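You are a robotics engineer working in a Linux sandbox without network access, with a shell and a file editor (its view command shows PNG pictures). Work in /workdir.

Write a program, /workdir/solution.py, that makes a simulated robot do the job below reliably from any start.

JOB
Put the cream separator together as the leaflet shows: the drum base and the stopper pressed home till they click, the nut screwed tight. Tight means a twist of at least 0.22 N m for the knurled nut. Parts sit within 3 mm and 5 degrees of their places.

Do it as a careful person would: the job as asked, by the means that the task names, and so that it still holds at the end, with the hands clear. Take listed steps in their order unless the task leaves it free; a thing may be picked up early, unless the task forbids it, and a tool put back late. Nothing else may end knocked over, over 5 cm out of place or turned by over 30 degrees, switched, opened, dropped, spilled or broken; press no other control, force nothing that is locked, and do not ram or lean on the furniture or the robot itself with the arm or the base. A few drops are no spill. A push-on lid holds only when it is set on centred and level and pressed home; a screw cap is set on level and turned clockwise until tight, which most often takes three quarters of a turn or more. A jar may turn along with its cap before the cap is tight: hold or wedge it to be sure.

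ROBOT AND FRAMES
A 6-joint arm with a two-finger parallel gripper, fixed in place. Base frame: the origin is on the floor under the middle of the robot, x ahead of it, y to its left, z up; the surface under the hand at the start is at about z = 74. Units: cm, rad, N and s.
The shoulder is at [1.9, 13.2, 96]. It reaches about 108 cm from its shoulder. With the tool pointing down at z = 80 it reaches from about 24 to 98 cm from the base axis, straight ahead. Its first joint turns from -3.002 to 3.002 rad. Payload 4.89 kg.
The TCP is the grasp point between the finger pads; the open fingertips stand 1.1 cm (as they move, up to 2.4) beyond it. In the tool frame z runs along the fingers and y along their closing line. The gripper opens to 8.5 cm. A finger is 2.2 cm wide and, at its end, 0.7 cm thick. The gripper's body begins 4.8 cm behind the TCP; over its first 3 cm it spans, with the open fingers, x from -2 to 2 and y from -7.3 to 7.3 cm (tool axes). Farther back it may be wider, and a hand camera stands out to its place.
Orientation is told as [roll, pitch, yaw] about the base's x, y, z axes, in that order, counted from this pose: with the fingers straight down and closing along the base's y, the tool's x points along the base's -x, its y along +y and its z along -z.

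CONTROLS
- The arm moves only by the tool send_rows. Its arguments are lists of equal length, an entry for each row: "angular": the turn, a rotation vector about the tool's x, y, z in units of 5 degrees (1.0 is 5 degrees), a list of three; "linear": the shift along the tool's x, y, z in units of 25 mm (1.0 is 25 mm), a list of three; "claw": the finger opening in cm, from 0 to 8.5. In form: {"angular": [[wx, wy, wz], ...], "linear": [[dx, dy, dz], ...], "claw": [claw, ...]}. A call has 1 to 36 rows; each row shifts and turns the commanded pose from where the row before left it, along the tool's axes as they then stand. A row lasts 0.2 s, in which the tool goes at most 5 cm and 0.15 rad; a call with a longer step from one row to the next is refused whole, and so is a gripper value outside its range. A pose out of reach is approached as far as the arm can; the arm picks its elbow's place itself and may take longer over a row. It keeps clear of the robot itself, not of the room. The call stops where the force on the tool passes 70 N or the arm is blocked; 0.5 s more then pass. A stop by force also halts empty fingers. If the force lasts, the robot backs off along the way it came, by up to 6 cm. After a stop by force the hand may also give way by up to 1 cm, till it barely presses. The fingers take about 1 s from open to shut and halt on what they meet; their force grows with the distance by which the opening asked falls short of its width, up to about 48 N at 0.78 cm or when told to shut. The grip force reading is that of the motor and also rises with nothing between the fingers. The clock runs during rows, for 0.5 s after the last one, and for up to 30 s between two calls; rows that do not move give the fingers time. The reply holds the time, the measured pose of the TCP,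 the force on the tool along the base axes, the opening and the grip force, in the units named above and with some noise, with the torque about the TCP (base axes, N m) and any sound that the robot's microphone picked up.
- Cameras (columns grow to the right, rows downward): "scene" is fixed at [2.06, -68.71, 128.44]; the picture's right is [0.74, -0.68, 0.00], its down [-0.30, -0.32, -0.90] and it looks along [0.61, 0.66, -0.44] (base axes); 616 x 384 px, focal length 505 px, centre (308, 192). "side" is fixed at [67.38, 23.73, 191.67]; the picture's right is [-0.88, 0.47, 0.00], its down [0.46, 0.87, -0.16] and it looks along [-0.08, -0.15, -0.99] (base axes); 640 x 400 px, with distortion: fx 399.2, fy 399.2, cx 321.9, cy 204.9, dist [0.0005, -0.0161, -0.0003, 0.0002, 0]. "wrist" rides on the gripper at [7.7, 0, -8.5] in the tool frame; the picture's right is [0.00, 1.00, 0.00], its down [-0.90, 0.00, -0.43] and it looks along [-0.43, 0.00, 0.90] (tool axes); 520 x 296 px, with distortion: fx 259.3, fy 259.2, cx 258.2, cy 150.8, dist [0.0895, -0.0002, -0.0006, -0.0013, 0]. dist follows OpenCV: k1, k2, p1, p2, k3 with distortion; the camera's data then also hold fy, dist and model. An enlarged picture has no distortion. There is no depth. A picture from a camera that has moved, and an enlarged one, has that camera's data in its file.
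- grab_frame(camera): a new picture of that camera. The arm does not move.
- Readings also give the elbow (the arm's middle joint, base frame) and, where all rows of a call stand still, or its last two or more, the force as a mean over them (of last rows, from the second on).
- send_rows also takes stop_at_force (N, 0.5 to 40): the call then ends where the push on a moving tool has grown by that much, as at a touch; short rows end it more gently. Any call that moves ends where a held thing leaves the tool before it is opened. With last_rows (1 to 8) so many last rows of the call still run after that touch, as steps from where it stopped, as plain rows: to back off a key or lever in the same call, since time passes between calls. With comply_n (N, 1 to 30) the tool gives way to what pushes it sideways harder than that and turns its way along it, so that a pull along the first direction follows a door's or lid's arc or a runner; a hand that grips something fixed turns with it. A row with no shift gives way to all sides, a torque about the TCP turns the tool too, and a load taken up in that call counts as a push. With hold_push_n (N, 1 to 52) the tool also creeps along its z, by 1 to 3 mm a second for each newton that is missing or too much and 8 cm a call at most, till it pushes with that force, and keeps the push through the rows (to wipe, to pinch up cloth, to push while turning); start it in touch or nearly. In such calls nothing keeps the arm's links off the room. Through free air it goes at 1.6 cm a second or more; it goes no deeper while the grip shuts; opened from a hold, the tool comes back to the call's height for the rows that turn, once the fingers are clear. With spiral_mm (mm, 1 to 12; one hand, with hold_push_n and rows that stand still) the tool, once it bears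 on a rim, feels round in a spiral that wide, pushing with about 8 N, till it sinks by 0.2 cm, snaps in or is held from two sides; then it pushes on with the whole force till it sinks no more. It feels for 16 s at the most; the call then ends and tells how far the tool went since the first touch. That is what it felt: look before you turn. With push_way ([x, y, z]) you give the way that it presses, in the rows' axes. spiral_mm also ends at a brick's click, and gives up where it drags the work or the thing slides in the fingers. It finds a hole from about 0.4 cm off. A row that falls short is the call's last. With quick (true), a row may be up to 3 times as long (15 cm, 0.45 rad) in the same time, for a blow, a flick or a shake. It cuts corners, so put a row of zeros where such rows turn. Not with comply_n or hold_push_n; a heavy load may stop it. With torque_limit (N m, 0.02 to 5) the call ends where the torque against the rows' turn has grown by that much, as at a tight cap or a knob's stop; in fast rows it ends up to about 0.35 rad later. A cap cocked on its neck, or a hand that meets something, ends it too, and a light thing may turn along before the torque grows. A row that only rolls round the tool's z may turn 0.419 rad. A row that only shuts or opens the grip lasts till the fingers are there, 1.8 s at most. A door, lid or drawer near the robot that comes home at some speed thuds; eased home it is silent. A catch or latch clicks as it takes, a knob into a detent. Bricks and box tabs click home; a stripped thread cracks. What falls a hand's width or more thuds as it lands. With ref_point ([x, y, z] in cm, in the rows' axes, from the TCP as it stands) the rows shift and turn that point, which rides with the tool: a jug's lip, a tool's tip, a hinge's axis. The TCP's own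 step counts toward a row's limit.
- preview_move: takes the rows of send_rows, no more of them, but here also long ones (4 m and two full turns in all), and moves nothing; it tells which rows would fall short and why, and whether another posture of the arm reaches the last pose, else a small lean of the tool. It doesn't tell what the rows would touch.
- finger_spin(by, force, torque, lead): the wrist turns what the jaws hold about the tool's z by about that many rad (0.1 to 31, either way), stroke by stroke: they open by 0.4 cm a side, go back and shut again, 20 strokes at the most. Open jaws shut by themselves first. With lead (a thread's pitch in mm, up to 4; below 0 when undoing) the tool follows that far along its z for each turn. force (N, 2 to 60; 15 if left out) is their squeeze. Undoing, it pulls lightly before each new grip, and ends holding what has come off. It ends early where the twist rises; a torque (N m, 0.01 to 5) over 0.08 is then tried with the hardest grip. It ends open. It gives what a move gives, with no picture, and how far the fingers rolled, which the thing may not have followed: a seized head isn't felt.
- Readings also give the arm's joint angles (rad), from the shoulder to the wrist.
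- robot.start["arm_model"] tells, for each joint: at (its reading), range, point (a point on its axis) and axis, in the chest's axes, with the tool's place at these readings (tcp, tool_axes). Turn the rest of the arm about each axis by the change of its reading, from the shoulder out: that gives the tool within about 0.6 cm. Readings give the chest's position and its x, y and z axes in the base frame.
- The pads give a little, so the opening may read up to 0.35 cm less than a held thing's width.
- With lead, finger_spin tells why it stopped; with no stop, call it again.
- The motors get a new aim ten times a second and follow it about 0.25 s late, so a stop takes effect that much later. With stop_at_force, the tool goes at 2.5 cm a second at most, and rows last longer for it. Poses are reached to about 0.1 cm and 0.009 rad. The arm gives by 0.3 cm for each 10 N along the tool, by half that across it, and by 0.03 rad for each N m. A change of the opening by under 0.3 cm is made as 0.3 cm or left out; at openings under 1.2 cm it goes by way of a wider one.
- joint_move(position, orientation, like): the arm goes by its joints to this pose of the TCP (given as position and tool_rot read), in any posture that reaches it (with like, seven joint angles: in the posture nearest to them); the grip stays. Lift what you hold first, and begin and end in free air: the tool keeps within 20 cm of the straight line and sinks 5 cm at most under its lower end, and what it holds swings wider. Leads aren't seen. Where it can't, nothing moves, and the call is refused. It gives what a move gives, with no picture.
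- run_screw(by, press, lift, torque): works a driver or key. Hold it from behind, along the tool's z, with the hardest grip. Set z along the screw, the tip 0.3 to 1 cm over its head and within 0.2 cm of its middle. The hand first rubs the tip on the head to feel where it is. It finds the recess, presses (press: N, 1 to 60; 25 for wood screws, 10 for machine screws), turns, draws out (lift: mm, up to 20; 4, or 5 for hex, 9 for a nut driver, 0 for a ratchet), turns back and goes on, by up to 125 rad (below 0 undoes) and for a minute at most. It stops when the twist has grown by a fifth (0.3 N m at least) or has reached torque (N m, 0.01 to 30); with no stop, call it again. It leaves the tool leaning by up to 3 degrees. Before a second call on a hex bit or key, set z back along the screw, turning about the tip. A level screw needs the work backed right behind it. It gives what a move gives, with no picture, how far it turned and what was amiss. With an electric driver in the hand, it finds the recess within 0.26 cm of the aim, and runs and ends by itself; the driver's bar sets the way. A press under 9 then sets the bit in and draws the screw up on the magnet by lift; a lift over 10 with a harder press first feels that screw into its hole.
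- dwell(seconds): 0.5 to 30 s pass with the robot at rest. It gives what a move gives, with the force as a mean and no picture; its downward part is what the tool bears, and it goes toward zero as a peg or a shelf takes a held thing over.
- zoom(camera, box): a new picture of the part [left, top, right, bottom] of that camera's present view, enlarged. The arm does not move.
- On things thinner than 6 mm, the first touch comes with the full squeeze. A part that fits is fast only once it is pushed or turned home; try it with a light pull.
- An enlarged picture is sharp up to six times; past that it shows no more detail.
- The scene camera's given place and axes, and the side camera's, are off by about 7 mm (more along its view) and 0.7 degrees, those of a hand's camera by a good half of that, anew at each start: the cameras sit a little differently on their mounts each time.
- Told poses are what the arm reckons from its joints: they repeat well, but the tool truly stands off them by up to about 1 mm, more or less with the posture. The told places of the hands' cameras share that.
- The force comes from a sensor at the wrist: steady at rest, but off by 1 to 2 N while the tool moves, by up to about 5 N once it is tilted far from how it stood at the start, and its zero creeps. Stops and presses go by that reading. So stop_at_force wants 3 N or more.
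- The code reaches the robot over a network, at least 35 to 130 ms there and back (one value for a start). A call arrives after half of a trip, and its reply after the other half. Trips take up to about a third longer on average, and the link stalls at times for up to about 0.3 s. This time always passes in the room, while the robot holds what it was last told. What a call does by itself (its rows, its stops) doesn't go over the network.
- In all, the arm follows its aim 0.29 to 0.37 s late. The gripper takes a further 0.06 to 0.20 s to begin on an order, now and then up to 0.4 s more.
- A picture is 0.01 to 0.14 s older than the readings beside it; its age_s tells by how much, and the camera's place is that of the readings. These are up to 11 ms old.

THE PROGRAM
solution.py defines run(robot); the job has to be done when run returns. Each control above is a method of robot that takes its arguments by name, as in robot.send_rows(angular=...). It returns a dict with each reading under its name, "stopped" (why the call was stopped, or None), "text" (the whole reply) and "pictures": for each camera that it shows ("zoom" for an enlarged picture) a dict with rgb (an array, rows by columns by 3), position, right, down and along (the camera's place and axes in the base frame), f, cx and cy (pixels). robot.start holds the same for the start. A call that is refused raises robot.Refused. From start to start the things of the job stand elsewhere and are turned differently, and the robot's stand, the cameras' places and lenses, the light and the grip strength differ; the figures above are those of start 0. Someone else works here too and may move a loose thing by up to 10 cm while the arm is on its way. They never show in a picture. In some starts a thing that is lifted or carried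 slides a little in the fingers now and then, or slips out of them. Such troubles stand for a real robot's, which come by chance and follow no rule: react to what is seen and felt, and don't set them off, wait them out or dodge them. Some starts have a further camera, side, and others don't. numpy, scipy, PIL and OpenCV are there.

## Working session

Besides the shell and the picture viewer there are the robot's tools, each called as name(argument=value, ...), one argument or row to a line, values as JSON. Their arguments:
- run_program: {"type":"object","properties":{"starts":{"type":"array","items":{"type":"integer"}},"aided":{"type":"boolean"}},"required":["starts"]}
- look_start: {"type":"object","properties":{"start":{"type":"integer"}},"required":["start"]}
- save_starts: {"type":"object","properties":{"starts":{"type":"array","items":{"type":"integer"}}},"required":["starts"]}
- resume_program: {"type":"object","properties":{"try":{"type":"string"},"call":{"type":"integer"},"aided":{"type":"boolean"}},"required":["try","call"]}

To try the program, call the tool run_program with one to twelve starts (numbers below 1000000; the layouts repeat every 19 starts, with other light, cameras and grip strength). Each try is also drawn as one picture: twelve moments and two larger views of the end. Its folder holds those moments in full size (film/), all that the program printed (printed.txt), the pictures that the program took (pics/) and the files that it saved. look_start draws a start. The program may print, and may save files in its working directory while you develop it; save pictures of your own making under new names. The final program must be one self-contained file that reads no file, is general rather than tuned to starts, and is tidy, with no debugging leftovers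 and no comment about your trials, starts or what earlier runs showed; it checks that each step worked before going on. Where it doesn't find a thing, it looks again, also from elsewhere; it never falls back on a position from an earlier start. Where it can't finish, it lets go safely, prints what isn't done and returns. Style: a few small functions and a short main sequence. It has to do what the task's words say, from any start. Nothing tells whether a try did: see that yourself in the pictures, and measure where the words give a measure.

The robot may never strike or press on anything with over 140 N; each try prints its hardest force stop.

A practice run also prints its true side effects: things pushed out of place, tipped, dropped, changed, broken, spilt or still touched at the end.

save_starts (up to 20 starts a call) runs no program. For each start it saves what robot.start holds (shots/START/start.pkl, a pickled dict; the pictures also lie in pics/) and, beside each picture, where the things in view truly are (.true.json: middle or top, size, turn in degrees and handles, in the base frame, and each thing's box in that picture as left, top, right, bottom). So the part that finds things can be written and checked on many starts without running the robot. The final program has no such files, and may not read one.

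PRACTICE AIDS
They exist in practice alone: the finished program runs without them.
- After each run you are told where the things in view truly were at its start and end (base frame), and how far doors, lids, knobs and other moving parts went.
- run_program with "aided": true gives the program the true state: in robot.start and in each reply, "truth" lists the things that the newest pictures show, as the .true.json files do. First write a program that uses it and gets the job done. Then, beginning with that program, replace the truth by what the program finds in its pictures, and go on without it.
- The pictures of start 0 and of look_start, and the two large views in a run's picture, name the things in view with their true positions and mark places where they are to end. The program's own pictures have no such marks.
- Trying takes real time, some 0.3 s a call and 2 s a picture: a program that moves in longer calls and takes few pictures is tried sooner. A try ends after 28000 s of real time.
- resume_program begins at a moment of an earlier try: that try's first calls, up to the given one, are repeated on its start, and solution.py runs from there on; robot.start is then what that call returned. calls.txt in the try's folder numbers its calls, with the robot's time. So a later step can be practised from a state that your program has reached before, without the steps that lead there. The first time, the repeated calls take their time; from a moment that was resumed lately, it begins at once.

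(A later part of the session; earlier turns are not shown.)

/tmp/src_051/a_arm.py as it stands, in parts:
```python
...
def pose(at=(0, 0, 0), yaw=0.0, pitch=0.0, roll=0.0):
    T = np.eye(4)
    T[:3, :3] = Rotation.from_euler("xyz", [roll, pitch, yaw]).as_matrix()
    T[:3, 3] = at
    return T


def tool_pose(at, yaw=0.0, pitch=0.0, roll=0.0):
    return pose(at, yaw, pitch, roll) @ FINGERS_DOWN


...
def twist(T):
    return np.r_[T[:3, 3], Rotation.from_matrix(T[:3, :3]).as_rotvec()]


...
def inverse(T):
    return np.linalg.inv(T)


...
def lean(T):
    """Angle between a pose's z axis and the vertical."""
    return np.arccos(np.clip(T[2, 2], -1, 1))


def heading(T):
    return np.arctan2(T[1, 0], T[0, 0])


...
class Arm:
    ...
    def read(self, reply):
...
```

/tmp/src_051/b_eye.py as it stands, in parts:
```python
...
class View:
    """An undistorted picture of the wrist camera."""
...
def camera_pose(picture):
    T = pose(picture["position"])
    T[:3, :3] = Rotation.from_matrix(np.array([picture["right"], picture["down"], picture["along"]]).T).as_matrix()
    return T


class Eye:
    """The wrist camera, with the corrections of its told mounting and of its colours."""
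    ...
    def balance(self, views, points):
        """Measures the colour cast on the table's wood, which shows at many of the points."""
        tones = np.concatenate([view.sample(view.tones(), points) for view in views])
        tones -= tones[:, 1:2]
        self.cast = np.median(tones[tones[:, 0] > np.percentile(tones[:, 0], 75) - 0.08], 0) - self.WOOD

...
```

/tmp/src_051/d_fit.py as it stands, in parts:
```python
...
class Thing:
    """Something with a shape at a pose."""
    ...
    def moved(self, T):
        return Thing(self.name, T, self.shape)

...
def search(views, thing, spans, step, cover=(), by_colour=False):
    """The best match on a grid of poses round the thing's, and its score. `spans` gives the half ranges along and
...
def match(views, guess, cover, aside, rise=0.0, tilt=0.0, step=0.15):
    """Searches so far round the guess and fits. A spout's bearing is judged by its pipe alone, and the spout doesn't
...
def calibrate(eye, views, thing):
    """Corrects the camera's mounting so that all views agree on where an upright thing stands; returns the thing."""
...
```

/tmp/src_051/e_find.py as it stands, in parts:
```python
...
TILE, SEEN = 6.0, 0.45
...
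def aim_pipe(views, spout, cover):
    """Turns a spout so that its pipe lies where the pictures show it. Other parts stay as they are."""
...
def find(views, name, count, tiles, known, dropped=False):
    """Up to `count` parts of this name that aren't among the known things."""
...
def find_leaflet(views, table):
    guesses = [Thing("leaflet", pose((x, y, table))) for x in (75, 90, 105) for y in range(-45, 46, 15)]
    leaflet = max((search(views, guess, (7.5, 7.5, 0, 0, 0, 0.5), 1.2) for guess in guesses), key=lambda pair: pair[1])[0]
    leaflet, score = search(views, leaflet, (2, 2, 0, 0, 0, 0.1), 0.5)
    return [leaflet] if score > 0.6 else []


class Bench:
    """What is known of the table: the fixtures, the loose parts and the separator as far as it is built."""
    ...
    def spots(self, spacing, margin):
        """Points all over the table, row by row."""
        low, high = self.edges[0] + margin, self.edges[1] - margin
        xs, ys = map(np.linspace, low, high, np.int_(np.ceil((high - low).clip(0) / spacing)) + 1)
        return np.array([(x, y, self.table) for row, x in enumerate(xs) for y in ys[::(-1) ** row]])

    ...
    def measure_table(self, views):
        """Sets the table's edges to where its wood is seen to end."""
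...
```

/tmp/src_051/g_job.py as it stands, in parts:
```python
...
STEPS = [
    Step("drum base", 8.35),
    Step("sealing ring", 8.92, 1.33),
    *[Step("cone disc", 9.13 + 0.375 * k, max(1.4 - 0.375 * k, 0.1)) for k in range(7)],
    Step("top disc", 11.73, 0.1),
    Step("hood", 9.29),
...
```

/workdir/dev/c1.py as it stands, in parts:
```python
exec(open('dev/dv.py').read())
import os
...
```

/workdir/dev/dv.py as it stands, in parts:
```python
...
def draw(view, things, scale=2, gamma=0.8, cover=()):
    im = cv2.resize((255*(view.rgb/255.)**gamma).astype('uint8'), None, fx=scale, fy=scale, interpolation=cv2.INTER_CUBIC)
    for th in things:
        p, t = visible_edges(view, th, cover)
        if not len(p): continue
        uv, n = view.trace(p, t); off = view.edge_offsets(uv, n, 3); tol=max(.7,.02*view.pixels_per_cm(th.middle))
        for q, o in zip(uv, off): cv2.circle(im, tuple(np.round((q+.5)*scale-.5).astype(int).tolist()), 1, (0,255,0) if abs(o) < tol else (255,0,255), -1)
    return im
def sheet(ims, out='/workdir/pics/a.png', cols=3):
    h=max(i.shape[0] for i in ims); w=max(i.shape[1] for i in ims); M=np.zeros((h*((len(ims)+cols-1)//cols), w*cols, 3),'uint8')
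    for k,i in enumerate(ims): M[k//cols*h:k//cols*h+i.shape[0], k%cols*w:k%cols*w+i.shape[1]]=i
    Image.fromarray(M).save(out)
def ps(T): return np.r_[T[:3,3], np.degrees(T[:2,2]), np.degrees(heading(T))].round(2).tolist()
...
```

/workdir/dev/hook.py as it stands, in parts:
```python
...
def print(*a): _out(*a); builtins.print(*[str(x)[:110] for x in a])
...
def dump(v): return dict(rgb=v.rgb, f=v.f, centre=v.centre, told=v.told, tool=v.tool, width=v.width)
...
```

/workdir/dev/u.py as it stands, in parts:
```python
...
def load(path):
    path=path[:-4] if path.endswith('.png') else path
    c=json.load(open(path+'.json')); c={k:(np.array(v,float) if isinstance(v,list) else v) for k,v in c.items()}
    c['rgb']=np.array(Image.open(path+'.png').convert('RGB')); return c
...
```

```bash
cd /workdir && cat > /tmp/m.py <<'E'
import sys,glob,os
from PIL import Image, ImageDraw
run,a,b=sys.argv[1],int(sys.argv[2]),int(sys.argv[3])
T={int(l.split()[0]):l.split()[1] for l in open(run+'/calls.txt') if l[0].isdigit()}
fs=[f for f in sorted(glob.glob(run+'/pics/*_zoom.png')) if a<=int(os.path.basename(f)[:3])<=b]
W,H,C=215,124,7
M=Image.new('RGB',(W*C,H*((len(fs)+C-1)//C)))
for k,f in enumerate(fs):
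    n=int(os.path.basename(f)[:3]); im=Image.open(f).convert('RGB').resize((W,H)); ImageDraw.Draw(im).text((2,2),f'{n} {T.get(n)}',fill=(255,255,0)); M.paste(im,(k%C*W,k//C*H))
M.save('pics/a.png'); print(len(fs))
E
python3 /tmp/m.py runs/052_start128 282 590
```

```text
81
```

View /workdir/pics/a.png

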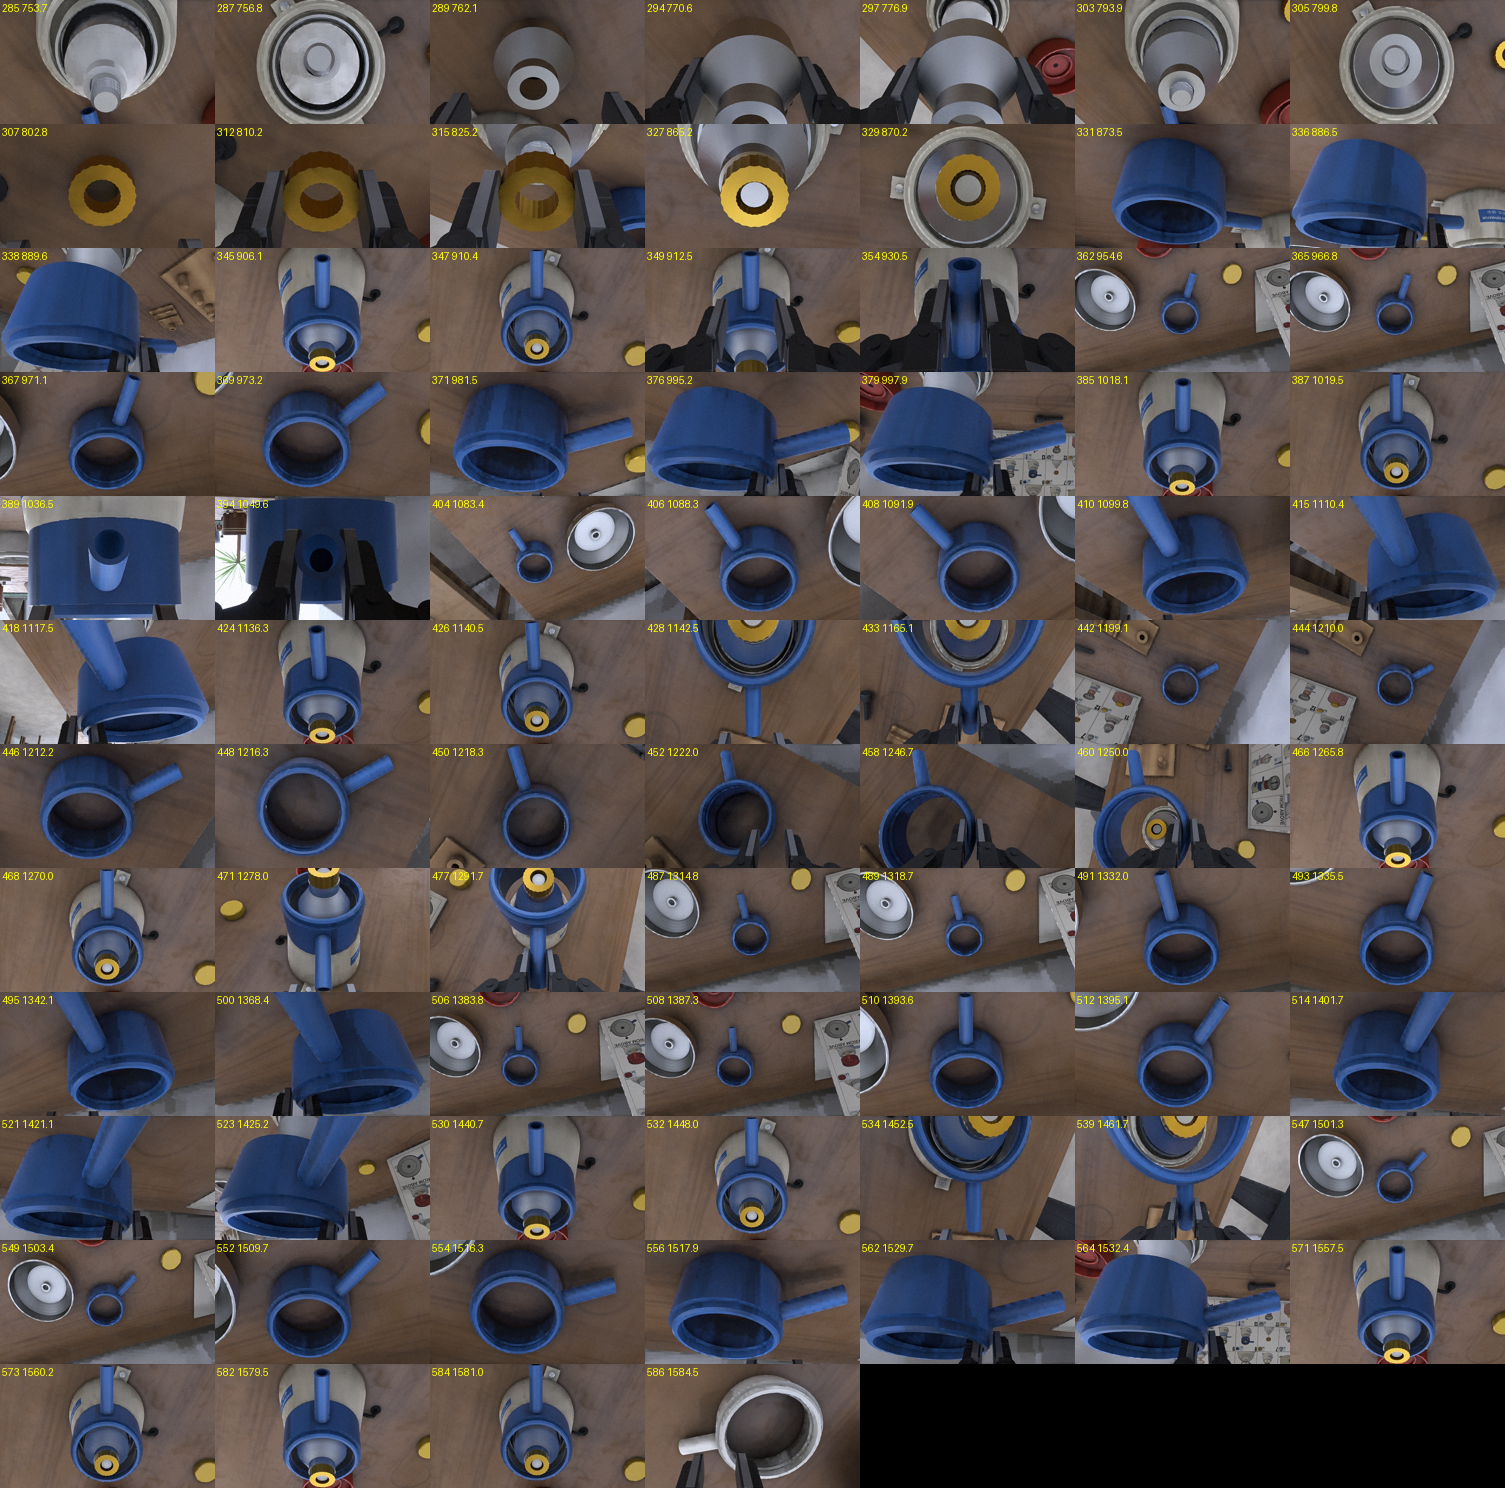

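```bash
cd /workdir && cat dev/c7.py; cat src/c_shapes.py | sed -n 95,149p; python3 /tmp/m.py runs/052_start128 0 75
```

```text
__name__='x'; exec(open('dev/c1.py').read())
def offline_bench(run):
    fs=sorted(glob.glob(f'/workdir/runs/{run}/pics/*_zoom.json'),key=lambda f:int(f.split('/')[-1].split('_')[0]))[:30]
    eye=NS(arm=NS(T=None,width=8.5),correction=np.eye(4),cast=np.zeros(3),WOOD=Eye.WOOD); out=[]
    st=pickle.load(open('/workdir/shots/0/start.pkl','rb')); mount=inverse(tool_pose(st['position'],*st['tool_rot'][::-1]))@camera_pose(st['pictures']['wrist'])
    for f in fs:
        p=json.load(open(f)); p['rgb']=np.array(Image.open(f[:-4]+'png').convert('RGB')); eye.arm.T=camera_pose(p)@inverse(mount); out.append(View(p,eye))
    ov=out[:2]; n=2
    while abs(out[n].f-out[2].f)<2: n+=1
    sv,cl=out[2:n],out[n:n+11]; b=Bench(74.)
    Eye.balance(eye,ov,b.spots(1,0)); b.measure_table(sv+ov); b.fixtures=find_leaflet(sv,b.table)
    b.stack=find(sv,'housing',1,b.spots(TILE,2),b.fixtures); b.stack=[calibrate(eye,cl,b.stack[0])]; b.table=b.stack[0].T[2,3]
    b.take_stock(sv,STEPS); return b,eye
if len(sys.argv)>1:
  for run in RUNS[int(sys.argv[1])::2]:
    t=time.time(); b,eye=offline_bench(run); s=int(run.split('start')[1]); tr=truth(s)
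    bad=[(p.name,p.T[:2,3].round()) for p in b.loose if p.name not in('nut','stopper') and not any(n==p.name and apart(T,p.T)<1.2 for n,T in tr)]
    print(s,len(b.loose),(b.edges-b.stack[0].T[:2,3]).round().ravel(),[x.name for x in b.fixtures if x.name!='peg'],bad,[n for n in b.EASIEST_FIRST if b.missing(n,STEPS)],round(time.time()-t),flush=True)
    pickle.dump(dict(corr=eye.correction,cast=eye.cast,table=b.table,shoulder=np.array([1.9,13.2,96]),**{k:[(t.name,t.T) for t in getattr(b,k)] for k in('fixtures','loose','stack')}),open(f'runs/{run}/bench.pkl','wb'))
def ring(radius, z, count):
    angle = np.linspace(0, 2 * np.pi, count, endpoint=False)
    return (np.c_[radius * np.cos(angle), radius * np.sin(angle), np.full(count, z)],
            np.c_[-np.sin(angle), np.cos(angle), np.zeros(count)])


def segment(a, b, spacing=0.15):
    a, b = np.array(a, float), np.array(b, float)
    count = int(np.clip(np.linalg.norm(b - a) / spacing, 3, 120))
    return np.linspace(a, b, count + 2)[1:-1], np.tile(unit(b - a), (count, 1))


def spout(colour, shoulder, length):
    pipe = Shape(colour, [(0, 0), (0.9, 0, 2), (0.9, length, 1), (0, length)])
    top = [(5.39, 0, 1), (4.99, 0), (4.99, 0.6, 1), (4.78, 0.79, 1), (4.47, 0.79, 1), (4.47, -0.2), (4.26, -0.4, 1),
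           (4.26, -0.6), (5.1, -0.6)]
    outline = [(5.1, 0), (5.39, 0, 3)] + [(r, shoulder + z, *mark) for r, z, *mark in top]
    return Shape(colour, outline, annex=(pipe, pose((5.4, 0, shoulder - 1.6), 0, np.radians(96))))


SHAPES = {
    "leaflet": Board([(-7.5, 0), (-7.5, 0.5, 3), (7.5, 26.5, 1), (7.5, 0)], 42),
    "peg board": Board([(-16.3, 0), (-16.3, 0.9, 3), (16.3, 0.9, 1), (16.3, 0)], 16),
    "peg": Shape(None, [(0, 0), (0.9, 0), (0.9, 4.3), (0, 4.3)]),
    "rack": Board([
        (-11, 0), (-11, 0.8, 3), (-2.3, 0.8), (-2.3, 1.68, 1), (-1.7, 1.68, 1), (-1.7, 0.8, 2), (1.7, 0.8),
        (1.7, 1.68, 1), (2.3, 1.68, 1), (2.3, 0.8, 2), (4, 0.8, 1), (4, 0)], 8,
        annex=(Shape(None, [(0, 0), (1.4, 0), (1.4, 3, 1), (0.6, 3, 1), (0, 3)]), pose((-8.5, 0, 0)))),
    "lugs": Board([(-1.15, 0), (-1.15, 0.35, 3), (1.15, 0.35, 1), (1.15, 0)], 17.5),
    "housing": Shape("pale", [
        (0, 0), (6.8, 0), (6.75, 1.5), (5.65, 7.4), (5.4, 7.8), (4.99, 7.8), (4.99, 8.47, 1), (4.78, 8.66, 1),
        (4.47, 8.66, 1), (4.47, 7.8), (0.8, 7.8), (0.8, 8.36, 1), (0.5, 8.36), (0.5, 10), (0.34, 10.16, 1), (0, 10.16)]),
    "drum base": Shape("pale", [
        (0, 0), (3.8, 0), (3.79, 1.58, 1), (3.59, 1.58, 1), (3.48, 1.35), (3.48, 0.57, 1), (2.6, 0.57), (2.59, 0.76, 1),
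        (1.25, 2.44, 1), (0.9, 2.44, 2), (0.9, 7.67), (0.69, 7.88, 1), (0, 7.88)]),
    "sealing ring": Shape("dark", [(2.94, 0, 1), (3.39, 0, 1), (3.39, 0.35, 1), (2.94, 0.35, 1)]),
    "cone disc": Shape("pale", [(2.7, 0), (2.87, 0.08, 3), (1.4, 2, 1), (0.95, 2, 1), (0.95, 1.75), (1.3, 1.75)]),
    "top disc": Shape("white", [
        (2.7, 0), (2.87, 0.05, 3), (1.4, 1.92, 3), (1.4, 2.79, 1), (0.95, 2.79, 1), (0.95, 1.75), (1.3, 1.75)]),
    "hood": Shape("pale", [
        (3.1, 0), (3.4, 0, 2), (3.39, 2.79, 3), (1.8, 4.9, 3), (1.8, 6, 1), (0.95, 6, 1), (0.95, 4.8), (3.1, 2.5)]),
    "nut": Shape("yellow", [(0.91, 0), (1.68, 0, 3), (1.68, 1.24, 1), (0.91, 1.24, 1)]),
    "skim milk spout": spout("blue", 4.97, 5.9),
    "cream spout": spout("pale", 3.39, 4.42),
    "float chamber": Shape("red", [
        (0, 0), (5.39, 0, 3), (5.38, 3.79, 1), (5.15, 3.79), (5.05, 3.68, 1), (5.05, 1.32), (2.9, 1.32), (2.9, 1.88, 1),
        (2.7, 1.88), (2.5, 1.33, 1), (0.48, 1.31, 1), (0, 1.31)]),
    "float": Shape("yellow", [(0, 0), (2.4, 0.12, 3), (2.39, 1.42, 1), (2.24, 1.57, 1), (0, 1.57)]),
    "milk bowl": Shape("pale", [
        (0, 0), (5, 0), (5.4, 1), (7.99, 3.9), (7.99, 6.99, 1), (7.62, 6.98, 1), (7.62, 4.02, 1), (5.18, 1.2, 1),
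        (1.09, 1.2), (1.09, 2.81, 1), (0.75, 2.82, 1), (0.62, 2.6), (0.62, 0.5), (0, 0.5)]),
    "stopper": Shape("dark", [
        (0, 0), (0.37, 0, 1), (0.59, 0.22, 3), (0.59, 6.45), (1, 6.45, 1), (1.2, 6.65, 3), (1.2, 8.2, 1), (1, 8.4, 1),
        (0, 8.4)]),
}
27
```

View /workdir/pics/a.png

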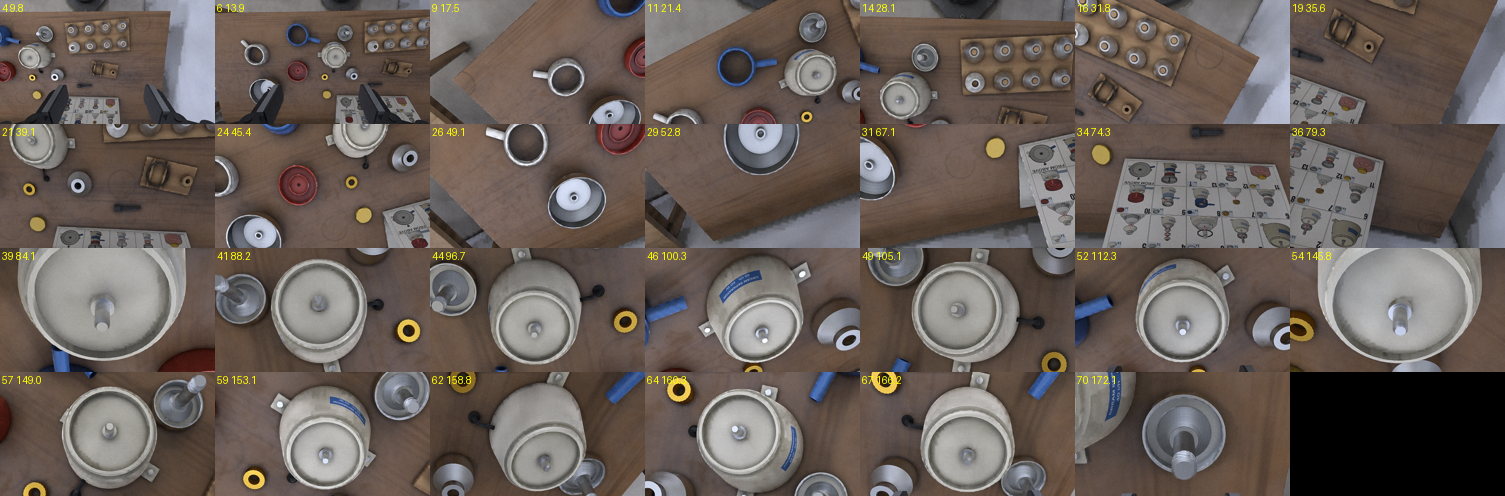

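```bash
cd /workdir && cat > dev/c8.py <<'E'
__name__='x'; exec(open('dev/dv.py').read())
def load_run(run):
    fs=sorted(glob.glob(f'/workdir/runs/{run}/pics/*_zoom.json'),key=lambda f:int(f.split('/')[-1].split('_')[0]))
    eye=NS(arm=NS(T=None,width=8.5),correction=np.eye(4),cast=np.zeros(3),WOOD=Eye.WOOD)
    st=pickle.load(open('/workdir/shots/0/start.pkl','rb')); mount=inverse(tool_pose(st['position'],*st['tool_rot'][::-1]))@camera_pose(st['pictures']['wrist'])
    nums=[int(f.split('/')[-1].split('_')[0]) for f in fs]
    def get(n,width=8.5):
        f=fs[nums.index(n)]; p=json.load(open(f)); p['rgb']=np.array(Image.open(f[:-4]+'png').convert('RGB')); eye.arm.T=camera_pose(p)@inverse(mount); eye.arm.width=width; return View(p,eye)
    import os
    cache=f'/workdir/runs/{run}/cal.pkl'
    if not os.path.exists(cache):
        out=[get(n) for n in nums[:32]]; ov=out[:2]; n=2
        while abs(out[n].f-out[2].f)<2: n+=1
        sv,cl=out[2:n],out[n:n+12]; b=Bench(74.)
        Eye.balance(eye,ov,b.spots(1,0)); b.measure_table(sv+ov); b.fixtures=find_leaflet(sv,b.table)
        h=calibrate(eye,cl,find(sv,'housing',1,b.spots(TILE,2),b.fixtures)[0])
        pickle.dump((eye.correction,eye.cast,h.T),open(cache,'wb'))
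    eye.correction,eye.cast,H=pickle.load(open(cache,'rb'))
    return get,nums,eye,Thing('housing',H)
def stack_to(h,name):
    k=[s.name for s in STEPS].index(name)
    return [h]+[Thing(s.name,h.T@pose((0,0,s.level),np.radians(s.turn or 0))) for s in STEPS[:k+1]]
E
cat > /tmp/t1.py <<'E'
exec(open('dev/c8.py').read())
get,nums,eye,h=load_run('052_start128'); print(ps(h.T),twist(eye.correction).round(4))
*cover,part=stack_to(h,'skim milk spout'); ims=[]
for pr in [(345,347),(385,387),(424,426),(466,468),(530,532),(571,573),(582,584)]:
    views=[get(n,2.0) for n in pr]; guess=aim_pipe(views,part,cover)
    s,sh=match(views,guess,cover,0.45,0.15); print(pr,round(sh,2),(s.T-part.T)[:3,3].round(2),ps(s.T)[3:])
    if pr[0] in (345,571): ims+=[draw(v,[s],1.4,cover=cover) for v in views]
sheet(ims,cols=2)
E
python3 /tmp/t1.py
```

```text
[59.05, -15.12, 73.99, 0.0, 0.0, 0.0] [ 0.1128 -0.2186 -0.2211  0.0026 -0.0034  0.0107]
(345, 347) 0.8 [ 0.11 -0.11  0.24] [-0.27, 0.27, 111.44]
(385, 387) 0.79 [ 0.15 -0.07  0.26] [-0.18, 0.27, 111.28]
(424, 426) 0.89 [ 0.15 -0.05  0.23] [-0.28, 0.35, 112.56]
(466, 468) 0.85 [ 0.22 -0.06  0.24] [-0.21, 0.31, 109.6]
(530, 532) 0.83 [ 0.17 -0.04  0.26] [-0.23, 0.36, 110.0]
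(571, 573) 0.88 [ 0.15 -0.15  0.14] [-0.26, 0.43, 109.18]
(582, 584) 0.82 [0.04 0.05 0.21] [-0.24, 0.39, 111.86]
```

View /workdir/pics/a.png

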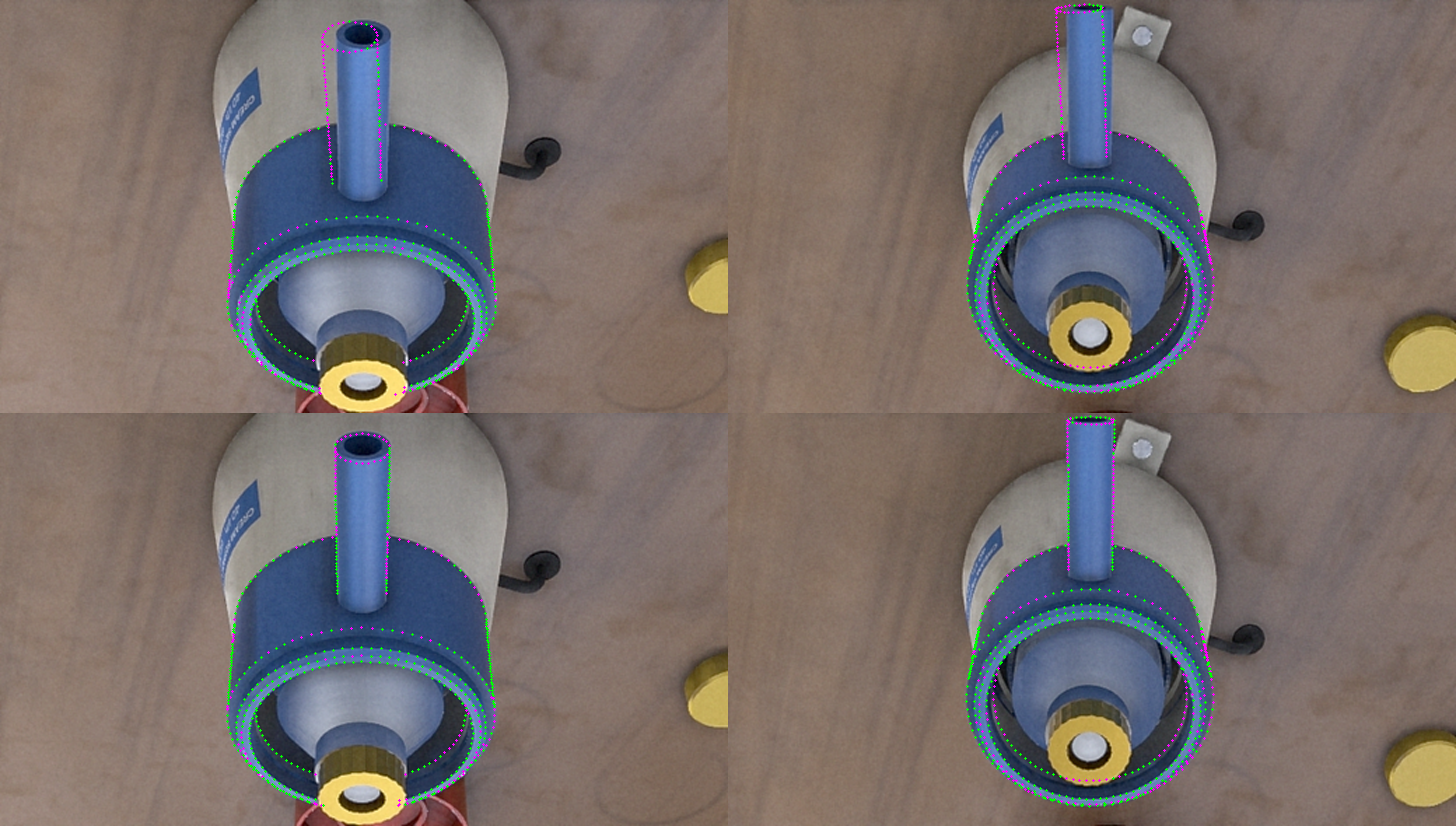

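```bash
cd /workdir && cat > /tmp/t2.py <<'E'
import glob,re,collections,numpy as np
D=collections.defaultdict(list)
for f in sorted(glob.glob('runs/0[2-5]*/notes.txt')):
    for l in open(f):
        m=re.match(r'#\d+ inspect (.*) ([\d.]+) d (\[.*\]) rot (\[.*\])',l)
        if m and float(m[2])>.56: D[m[1]].append(eval(m[3])+eval(m[4])+[int(f[5:8])])
for n,v in D.items():
    v=np.array(v); ok=(abs(v[:,2])<.45)&(np.hypot(v[:,3],v[:,4])<3)
    print(n,len(v),ok.sum(),'dz pct',np.percentile(v[ok,2],[0,5,50,95,100]).round(2),'xy',np.percentile(np.hypot(*v[ok,:2].T),[50,95,100]).round(2),'tilt',np.percentile(np.hypot(*v[ok,3:5].T),[50,95,100]).round(1))
    print('    bad',[(a[2],round(np.hypot(a[3],a[4]),1)) for a in v[~ok].tolist()][:14])
E
python3 /tmp/t2.py; python3 /tmp/m.py runs/052_start128 584 640; cp pics/a.png pics/b1.png; ls runs/052_start127/pics | tail -3;  ls runs/052_start130/pics | tail -3
```

```text
drum base 29 29 dz pct [-0.01  0.01  0.05  0.11  0.12] xy [0.02 0.03 0.04] tilt [0.1 0.2 0.2]
    bad []
sealing ring 31 30 dz pct [-0.17 -0.01  0.04  0.08  0.1 ] xy [0.1  0.15 0.15] tilt [0.4 1.6 2.1]
    bad [(0.49, np.float64(8.1))]
cone disc 196 173 dz pct [-0.03  0.01  0.07  0.14  0.43] xy [0.04 0.09 0.12] tilt [1.2 2.7 2.9]
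    bad [(0.47, np.float64(0.4)), (0.46, np.float64(0.4)), (0.1, np.float64(3.1)), (0.04, np.float64(3.2)), (0.02, np.float64(3.2)), (0.06, np.float64(3.6)), (0.13, np.float64(4.5)), (0.13, np.float64(4.5)), (0.2, np.float64(4.4)), (0.17, np.float64(4.4)), (0.16, np.float64(4.5)), (0.13, np.float64(4.7)), (0.15, np.float64(4.3)), (0.17, np.float64(4.3))]
top disc 27 27 dz pct [-0.04 -0.02  0.05  0.13  0.16] xy [0.04 0.08 0.09] tilt [1.1 2.2 2.6]
    bad []
hood 24 24 dz pct [-0.03  0.    0.05  0.09  0.13] xy [0.06 0.1  0.1 ] tilt [0.2 0.3 0.4]
    bad []
nut 22 22 dz pct [-0.01  0.01  0.04  0.07  0.09] xy [0.03 0.05 0.06] tilt [0.8 1.3 1.6]
    bad []
skim milk spout 52 51 dz pct [-0.23 -0.07  0.01  0.11  0.12] xy [0.09 0.2  0.22] tilt [0.4 1.2 1.5]
    bad [(0.42, np.float64(7.7))]
cream spout 53 53 dz pct [-0.13 -0.08  0.    0.12  0.13] xy [0.1  0.23 0.27] tilt [0.2 0.9 1.2]
    bad []
float chamber 19 19 dz pct [-0.02 -0.02  0.01  0.02  0.04] xy [0.07 0.12 0.13] tilt [0.2 0.4 0.4]
    bad []
float 19 19 dz pct [-0.07 -0.04  0.    0.05  0.05] xy [0.05 0.12 0.13] tilt [0.5 0.9 1. ]
    bad []
milk bowl 33 33 dz pct [-0.05 -0.05 -0.01  0.03  0.05] xy [0.09 0.2  0.24] tilt [0.1 0.2 0.2]
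    bad []
stopper 15 15 dz pct [-0.29 -0.28 -0.05  0.02  0.03] xy [0.17 0.31 0.35] tilt [0.4 0.7 1.1]
    bad []
17
536_zoom.png
538_zoom.json
538_zoom.png
483_zoom.png
485_zoom.json
485_zoom.png
```

View /workdir/pics/b1.png

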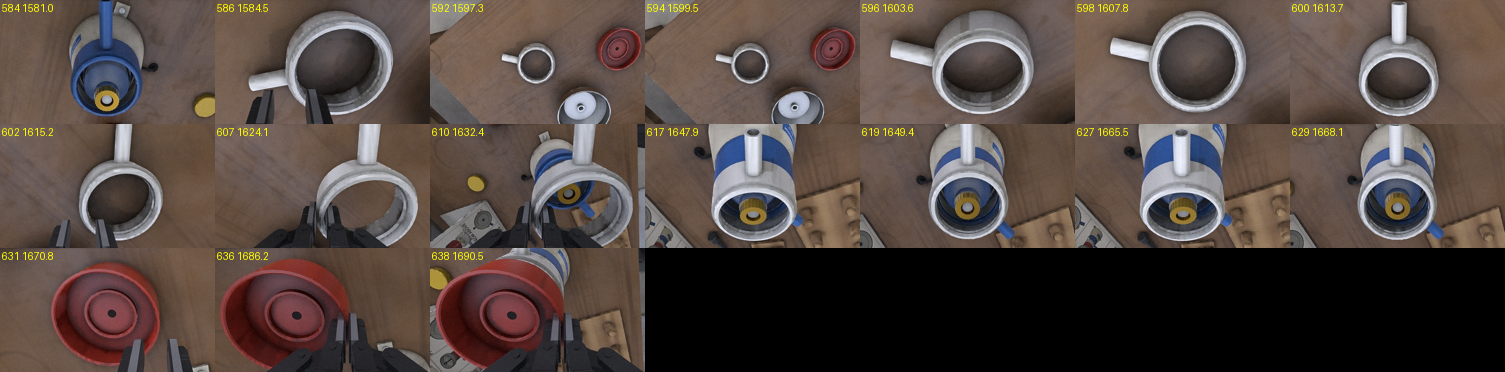

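```bash
cd /workdir && cat > /tmp/t3.py <<'E'
exec(open('dev/c8.py').read())
import os
def pairs(run,nums,h):
    info=[]
    for n in nums:
        p=json.load(open(f'runs/{run}/pics/{n:03d}_zoom.json')); a=np.array(p['along']); o=np.array(p['position'])-h.T[:3,3]
        info.append((n,np.degrees(np.arccos(-a[2])),np.degrees(np.arctan2(o[1],o[0])),np.hypot(*o[:2]),o[2]))
    return info
runs=[r.split('/')[-1] for r in sorted(glob.glob('runs/05[12]_*'))]
for run in runs[int(sys.argv[1])::int(sys.argv[2])]:
    get,nums,eye,h=load_run(run); info=pairs(run,nums,h); out=[]
    for a,b in zip(info,info[1:]):
        for name,az in (('skim milk spout',110),('cream spout',-110)):
            if a[0]>300 and abs(a[2]-az)<4 and abs(b[2]-az)<6 and 12<a[3]<35 and a[3]>b[3]+3 and b[0]-a[0]<4:
                out.append((name,a[0],b[0]))
    pickle.dump(out,open(f'runs/{run}/pairs.pkl','wb')); print(run,out,flush=True)
E
nproc; for k in 0 1; do python3 /tmp/t3.py $k 2 > /tmp/o$k & done; wait; cat /tmp/o0 /tmp/o1 | sed 's/ milk spout//g; s/ spout//g'
```

```text
2
051_start119 [('skim', 335, 337), ('cream', 354, 356), ('cream', 458, 460)]
051_start121 [('skim', 331, 333), ('cream', 350, 352), ('cream', 437, 439)]
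051_start123 [('skim', 331, 333), ('cream', 350, 352), ('cream', 469, 471)]
052_start125 [('skim', 335, 337), ('cream', 354, 356), ('cream', 478, 480)]
052_start127 [('skim', 391, 393), ('cream', 426, 428), ('cream', 522, 524)]
052_start129 [('skim', 335, 337), ('cream', 354, 356), ('cream', 502, 504)]
052_start131 [('skim', 323, 325), ('cream', 343, 345), ('cream', 442, 444)]
051_start120 [('skim', 334, 336), ('cream', 354, 356), ('cream', 452, 454)]
051_start122 [('skim', 329, 331), ('cream', 348, 350), ('cream', 441, 443)]
051_start124 [('skim', 318, 320), ('cream', 337, 339), ('cream', 428, 430)]
052_start126 [('skim', 337, 339), ('cream', 358, 360), ('cream', 472, 474)]
052_start128 [('skim', 345, 347), ('skim', 385, 387), ('skim', 424, 426), ('skim', 426, 428), ('skim', 466, 468), ('skim', 468, 471), ('skim', 530, 532), ('skim', 571, 573), ('skim', 582, 584), ('cream', 617, 619), ('cream', 627, 629), ('cream', 764, 766)]
052_start130 [('skim', 356, 359), ('cream', 393, 395), ('cream', 481, 483)]
```

```bash
cd /workdir && cat > /tmp/t4.py <<'E'
exec(open('dev/c8.py').read())
TRUE={119:(111,-110),120:(108,-110),121:(109,-110),122:(110,-110),123:(111,-110),124:(109,-110),125:(109,-109),126:(112,-113),127:(110,-109),128:(110,-110),129:(110,-110),130:(110,-110),131:(110,-110)}
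runs=[r.split('/')[-1] for r in sorted(glob.glob('runs/05[12]_*'))]
def pipe_scan(views,s,cover):
    ang=np.radians(np.arange(-7,7.1,.5)); sc=[]
    for a in ang:
        p=s.moved(s.T@pose(yaw=a)).pipe
        sc.append(search(views,p,np.zeros(6),0.12,[s,*cover] if 0 else cover)[1])
    return np.degrees(heading(s.T)+ang[np.argmax(sc)]),max(sc)
for run in runs[int(sys.argv[1])::2]:
    get,nums,eye,h=load_run(run); P=pickle.load(open(f'runs/{run}/pairs.pkl','rb')); P=[p for p in P if p[1] not in (426,468) or '128' not in run]
    last=P[-1]; k=nums.index(last[1]); P.insert(-1,('skim milk spout',nums[k-2],nums[k-1]))
    for i,(name,*pr) in enumerate(P):
        st=stack_to(h,'stopper' if i>=len(P)-2 else name); part=[t for t in st if t.name==name][0]; cover=[t for t in st if t is not part]
        views=[get(n,2.5) for n in pr]; guess=aim_pipe(views,part,cover)
        s,sh=match(views,guess,cover,0.45,0.15); b,sc=pipe_scan(views,s,cover)
        print(run[-3:],name[:4],pr[0],round(sh,2),(s.T-part.T)[:3,3].round(2),round(np.degrees(lean(s.T)),1),'guess',round(np.degrees(heading(guess.T))),'fit',ps(s.T)[5],'scan %.1f %.2f'%(b,sc),'true',TRUE[int(run[-3:])][name[0]=='c'],flush=True)
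E
for k in 0 1; do python3 /tmp/t4.py $k > /tmp/o$k & done; wait; cat /tmp/o0 /tmp/o1 | sort -s -k1,1
```

```text
119 skim 335 0.86 [ 0.13 -0.01  0.03] 0.3 guess 110 fit 111.19 scan 111.2 0.78 true 111
119 crea 354 0.8 [ 0.02 -0.03  0.01] 0.1 guess -110 fit -111.31 scan -111.3 0.68 true -110
119 skim 447 0.79 [0.06 0.02 0.04] 0.5 guess 114 fit 114.0 scan 111.0 0.89 true 111
119 crea 458 0.81 [ 0.02 -0.06  0.21] 0.7 guess -110 fit -110.06 scan -110.1 0.59 true -110
120 skim 334 0.87 [ 0.12 -0.02 -0.01] 0.2 guess 106 fit 108.53 scan 108.5 0.82 true 108
120 crea 354 0.89 [0.06 0.07 0.  ] 0.1 guess -110 fit -109.41 scan -109.4 0.75 true -110
120 skim 448 0.86 [ 0.09  0.02 -0.04] 0.2 guess 106 fit 108.62 scan 108.6 0.81 true 108
120 crea 452 0.84 [ 0.07 -0.04 -0.08] 0.4 guess -110 fit -109.54 scan -109.5 0.74 true -110
121 skim 331 0.91 [0.01 0.   0.02] 0.3 guess 110 fit 108.88 scan 108.9 0.87 true 109
121 crea 350 0.89 [-0.03  0.03 -0.01] 0.1 guess -110 fit -110.27 scan -110.3 0.81 true -110
121 skim 433 0.84 [-0.04  0.07 -0.  ] 0.1 guess 110 fit 108.73 scan 108.7 0.82 true 109
121 crea 437 0.87 [-0.06  0.05  0.04] 0.4 guess -110 fit -110.29 scan -110.3 0.80 true -110
122 skim 329 0.87 [0.07 0.01 0.07] 0.2 guess 110 fit 110.01 scan 110.0 0.83 true 110
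122 crea 348 0.85 [ 0.05 -0.07  0.01] 0.1 guess -110 fit -109.9 scan -109.9 0.77 true -110
122 skim 437 0.87 [ 0.1  -0.02 -0.06] 0.3 guess 110 fit 110.02 scan 110.0 0.82 true 110
122 crea 441 0.86 [ 0.06 -0.04 -0.03] 0.6 guess -110 fit -109.88 scan -109.9 0.82 true -110
123 skim 331 0.86 [ 0.   -0.17  0.04] 0.4 guess 110 fit 110.6 scan 110.6 0.81 true 111
123 crea 350 0.82 [-0.08 -0.07  0.03] 0.2 guess -110 fit -110.43 scan -110.4 0.74 true -110
123 skim 464 0.92 [ 0.01 -0.12 -0.03] 0.7 guess 110 fit 110.62 scan 110.6 0.89 true 111
123 crea 469 0.82 [-0.07 -0.03 -0.12] 0.7 guess -110 fit -110.33 scan -110.3 0.64 true -110
124 skim 318 0.91 [0.02 0.03 0.03] 0.2 guess 110 fit 109.21 scan 109.2 0.87 true 109
124 crea 337 0.88 [ 0.03 -0.12  0.04] 0.1 guess -110 fit -109.6 scan -109.6 0.80 true -110
124 skim 424 0.84 [ 0.04  0.02 -0.  ] 0.7 guess 110 fit 109.34 scan 109.3 0.75 true 109
124 crea 428 0.88 [ 0.07 -0.13  0.19] 0.8 guess -110 fit -109.53 scan -109.5 0.77 true -110
125 skim 335 0.91 [0.02 0.01 0.1 ] 0.1 guess 110 fit 109.28 scan 109.3 0.85 true 109
125 crea 354 0.88 [-0.01 -0.02  0.03] 0.2 guess -110 fit -109.4 scan -109.4 0.70 true -109
125 skim 473 0.91 [ 0.07 -0.01  0.01] 0.3 guess 110 fit 109.25 scan 109.2 0.85 true 109
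125 crea 478 0.94 [ 0.03 -0.05  0.12] 0.4 guess -110 fit -109.35 scan -109.3 0.83 true -109
126 skim 337 0.85 [0.17 0.06 0.05] 0.2 guess 110 fit 111.48 scan 111.5 0.82 true 112
126 crea 358 0.83 [-0.05  0.    0.01] 0.2 guess -110 fit -110.22 scan -110.2 0.68 true -113
126 skim 459 0.85 [-0.06 -0.02  0.03] 0.4 guess 110 fit 110.0 scan 111.0 0.88 true 112
126 crea 472 0.81 [ 0.07 -0.03  0.01] 0.7 guess -110 fit -109.8 scan -109.8 0.65 true -113
127 skim 391 0.9 [ 0.09 -0.07  0.01] 0.3 guess 110 fit 109.59 scan 109.6 0.89 true 110
127 crea 426 0.89 [-0.06 -0.01 -0.06] 0.0 guess -110 fit -109.38 scan -109.4 0.76 true -109
127 skim 518 0.78 [ 0.05 -0.03 -0.07] 1.0 guess 110 fit 109.12 scan 109.1 0.81 true 110
127 crea 522 0.82 [-0.05 -0.03 -0.16] 0.7 guess -110 fit -109.31 scan -109.3 0.66 true -109
128 skim 345 0.8 [ 0.11 -0.11  0.24] 0.4 guess 110 fit 111.44 scan 109.4 0.80 true 110
128 skim 385 0.79 [ 0.15 -0.07  0.26] 0.3 guess 110 fit 111.28 scan 109.3 0.81 true 110
128 skim 424 0.89 [ 0.15 -0.05  0.23] 0.4 guess 110 fit 112.56 scan 112.6 0.82 true 110
128 skim 466 0.85 [ 0.22 -0.06  0.24] 0.4 guess 110 fit 109.6 scan 109.6 0.82 true 110
128 skim 530 0.83 [ 0.17 -0.04  0.26] 0.4 guess 110 fit 110.0 scan 110.0 0.83 true 110
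128 skim 571 0.88 [ 0.15 -0.15  0.14] 0.5 guess 110 fit 109.18 scan 109.2 0.83 true 110
128 skim 582 0.82 [0.04 0.05 0.21] 0.5 guess 110 fit 111.86 scan 109.9 0.75 true 110
128 crea 617 0.88 [-0.24 -0.02 -0.07] 0.2 guess -110 fit -110.14 scan -110.1 0.73 true -110
128 crea 627 0.9 [ 0.01 -0.01 -0.08] 0.2 guess -110 fit -110.19 scan -110.2 0.77 true -110
128 skim 753 0.88 [-0.14  0.08 -0.23] 1.1 guess 110 fit 110.0 scan 110.0 0.92 true 110
128 crea 764 0.84 [ 0.07 -0.01 -0.09] 0.7 guess -110 fit -109.87 scan -109.9 0.75 true -110
129 skim 335 0.91 [ 0.06 -0.    0.09] 0.2 guess 110 fit 110.13 scan 110.1 0.86 true 110
129 crea 354 0.83 [ 0.11 -0.08  0.01] 0.1 guess -110 fit -110.64 scan -110.6 0.79 true -110
129 skim 490 0.6 [ 0.01 -0.11 -0.02] 0.8 guess 142 fit 145.18 scan 145.2 0.22 true 110
129 crea 502 0.87 [-0.05 -0.11  0.18] 0.1 guess -110 fit -109.64 scan -109.6 0.74 true -110
130 skim 356 0.9 [ 0.06 -0.05 -0.02] 0.2 guess 110 fit 110.09 scan 110.1 0.88 true 110
130 crea 393 0.89 [-0.01 -0.05 -0.03] 0.1 guess -110 fit -110.24 scan -110.2 0.77 true -110
130 skim 477 0.91 [ 0.05 -0.02 -0.02] 0.4 guess 110 fit 110.1 scan 110.1 0.78 true 110
130 crea 481 0.81 [ 0.03 -0.04 -0.1 ] 0.5 guess -110 fit -110.23 scan -110.2 0.66 true -110
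131 skim 323 0.89 [ 0.08 -0.05  0.08] 0.3 guess 110 fit 109.77 scan 109.8 0.86 true 110
131 crea 343 0.81 [ 0.01 -0.09 -0.03] 0.1 guess -110 fit -109.57 scan -109.6 0.68 true -110
131 skim 432 0.3 [ 0.04 -0.12  0.12] 0.5 guess 118 fit 117.59 scan 123.1 0.24 true 110
131 crea 442 0.95 [ 0.02 -0.    0.15] 0.1 guess -110 fit -110.13 scan -110.1 0.85 true -110
```

```bash
cd /workdir && python3 /tmp/m.py runs/052_start127 392 420; cp pics/a.png pics/b1.png; python3 /tmp/m.py runs/052_start130 358 388; cp pics/a.png pics/b2.png; python3 /tmp/m.py runs/052_start130 62 105; cp pics/a.png pics/b3.png; python3 -c "
from PIL import Image
I=[Image.open(f'pics/b{k}.png') for k in (1,2,3)]; M=Image.new('RGB',(I[0].width,sum(i.height for i in I))); y=0
for i in I: M.paste(i,(0,y)); y+=i.height
M.save('pics/a.png')"
```

```text
10
10
11
```

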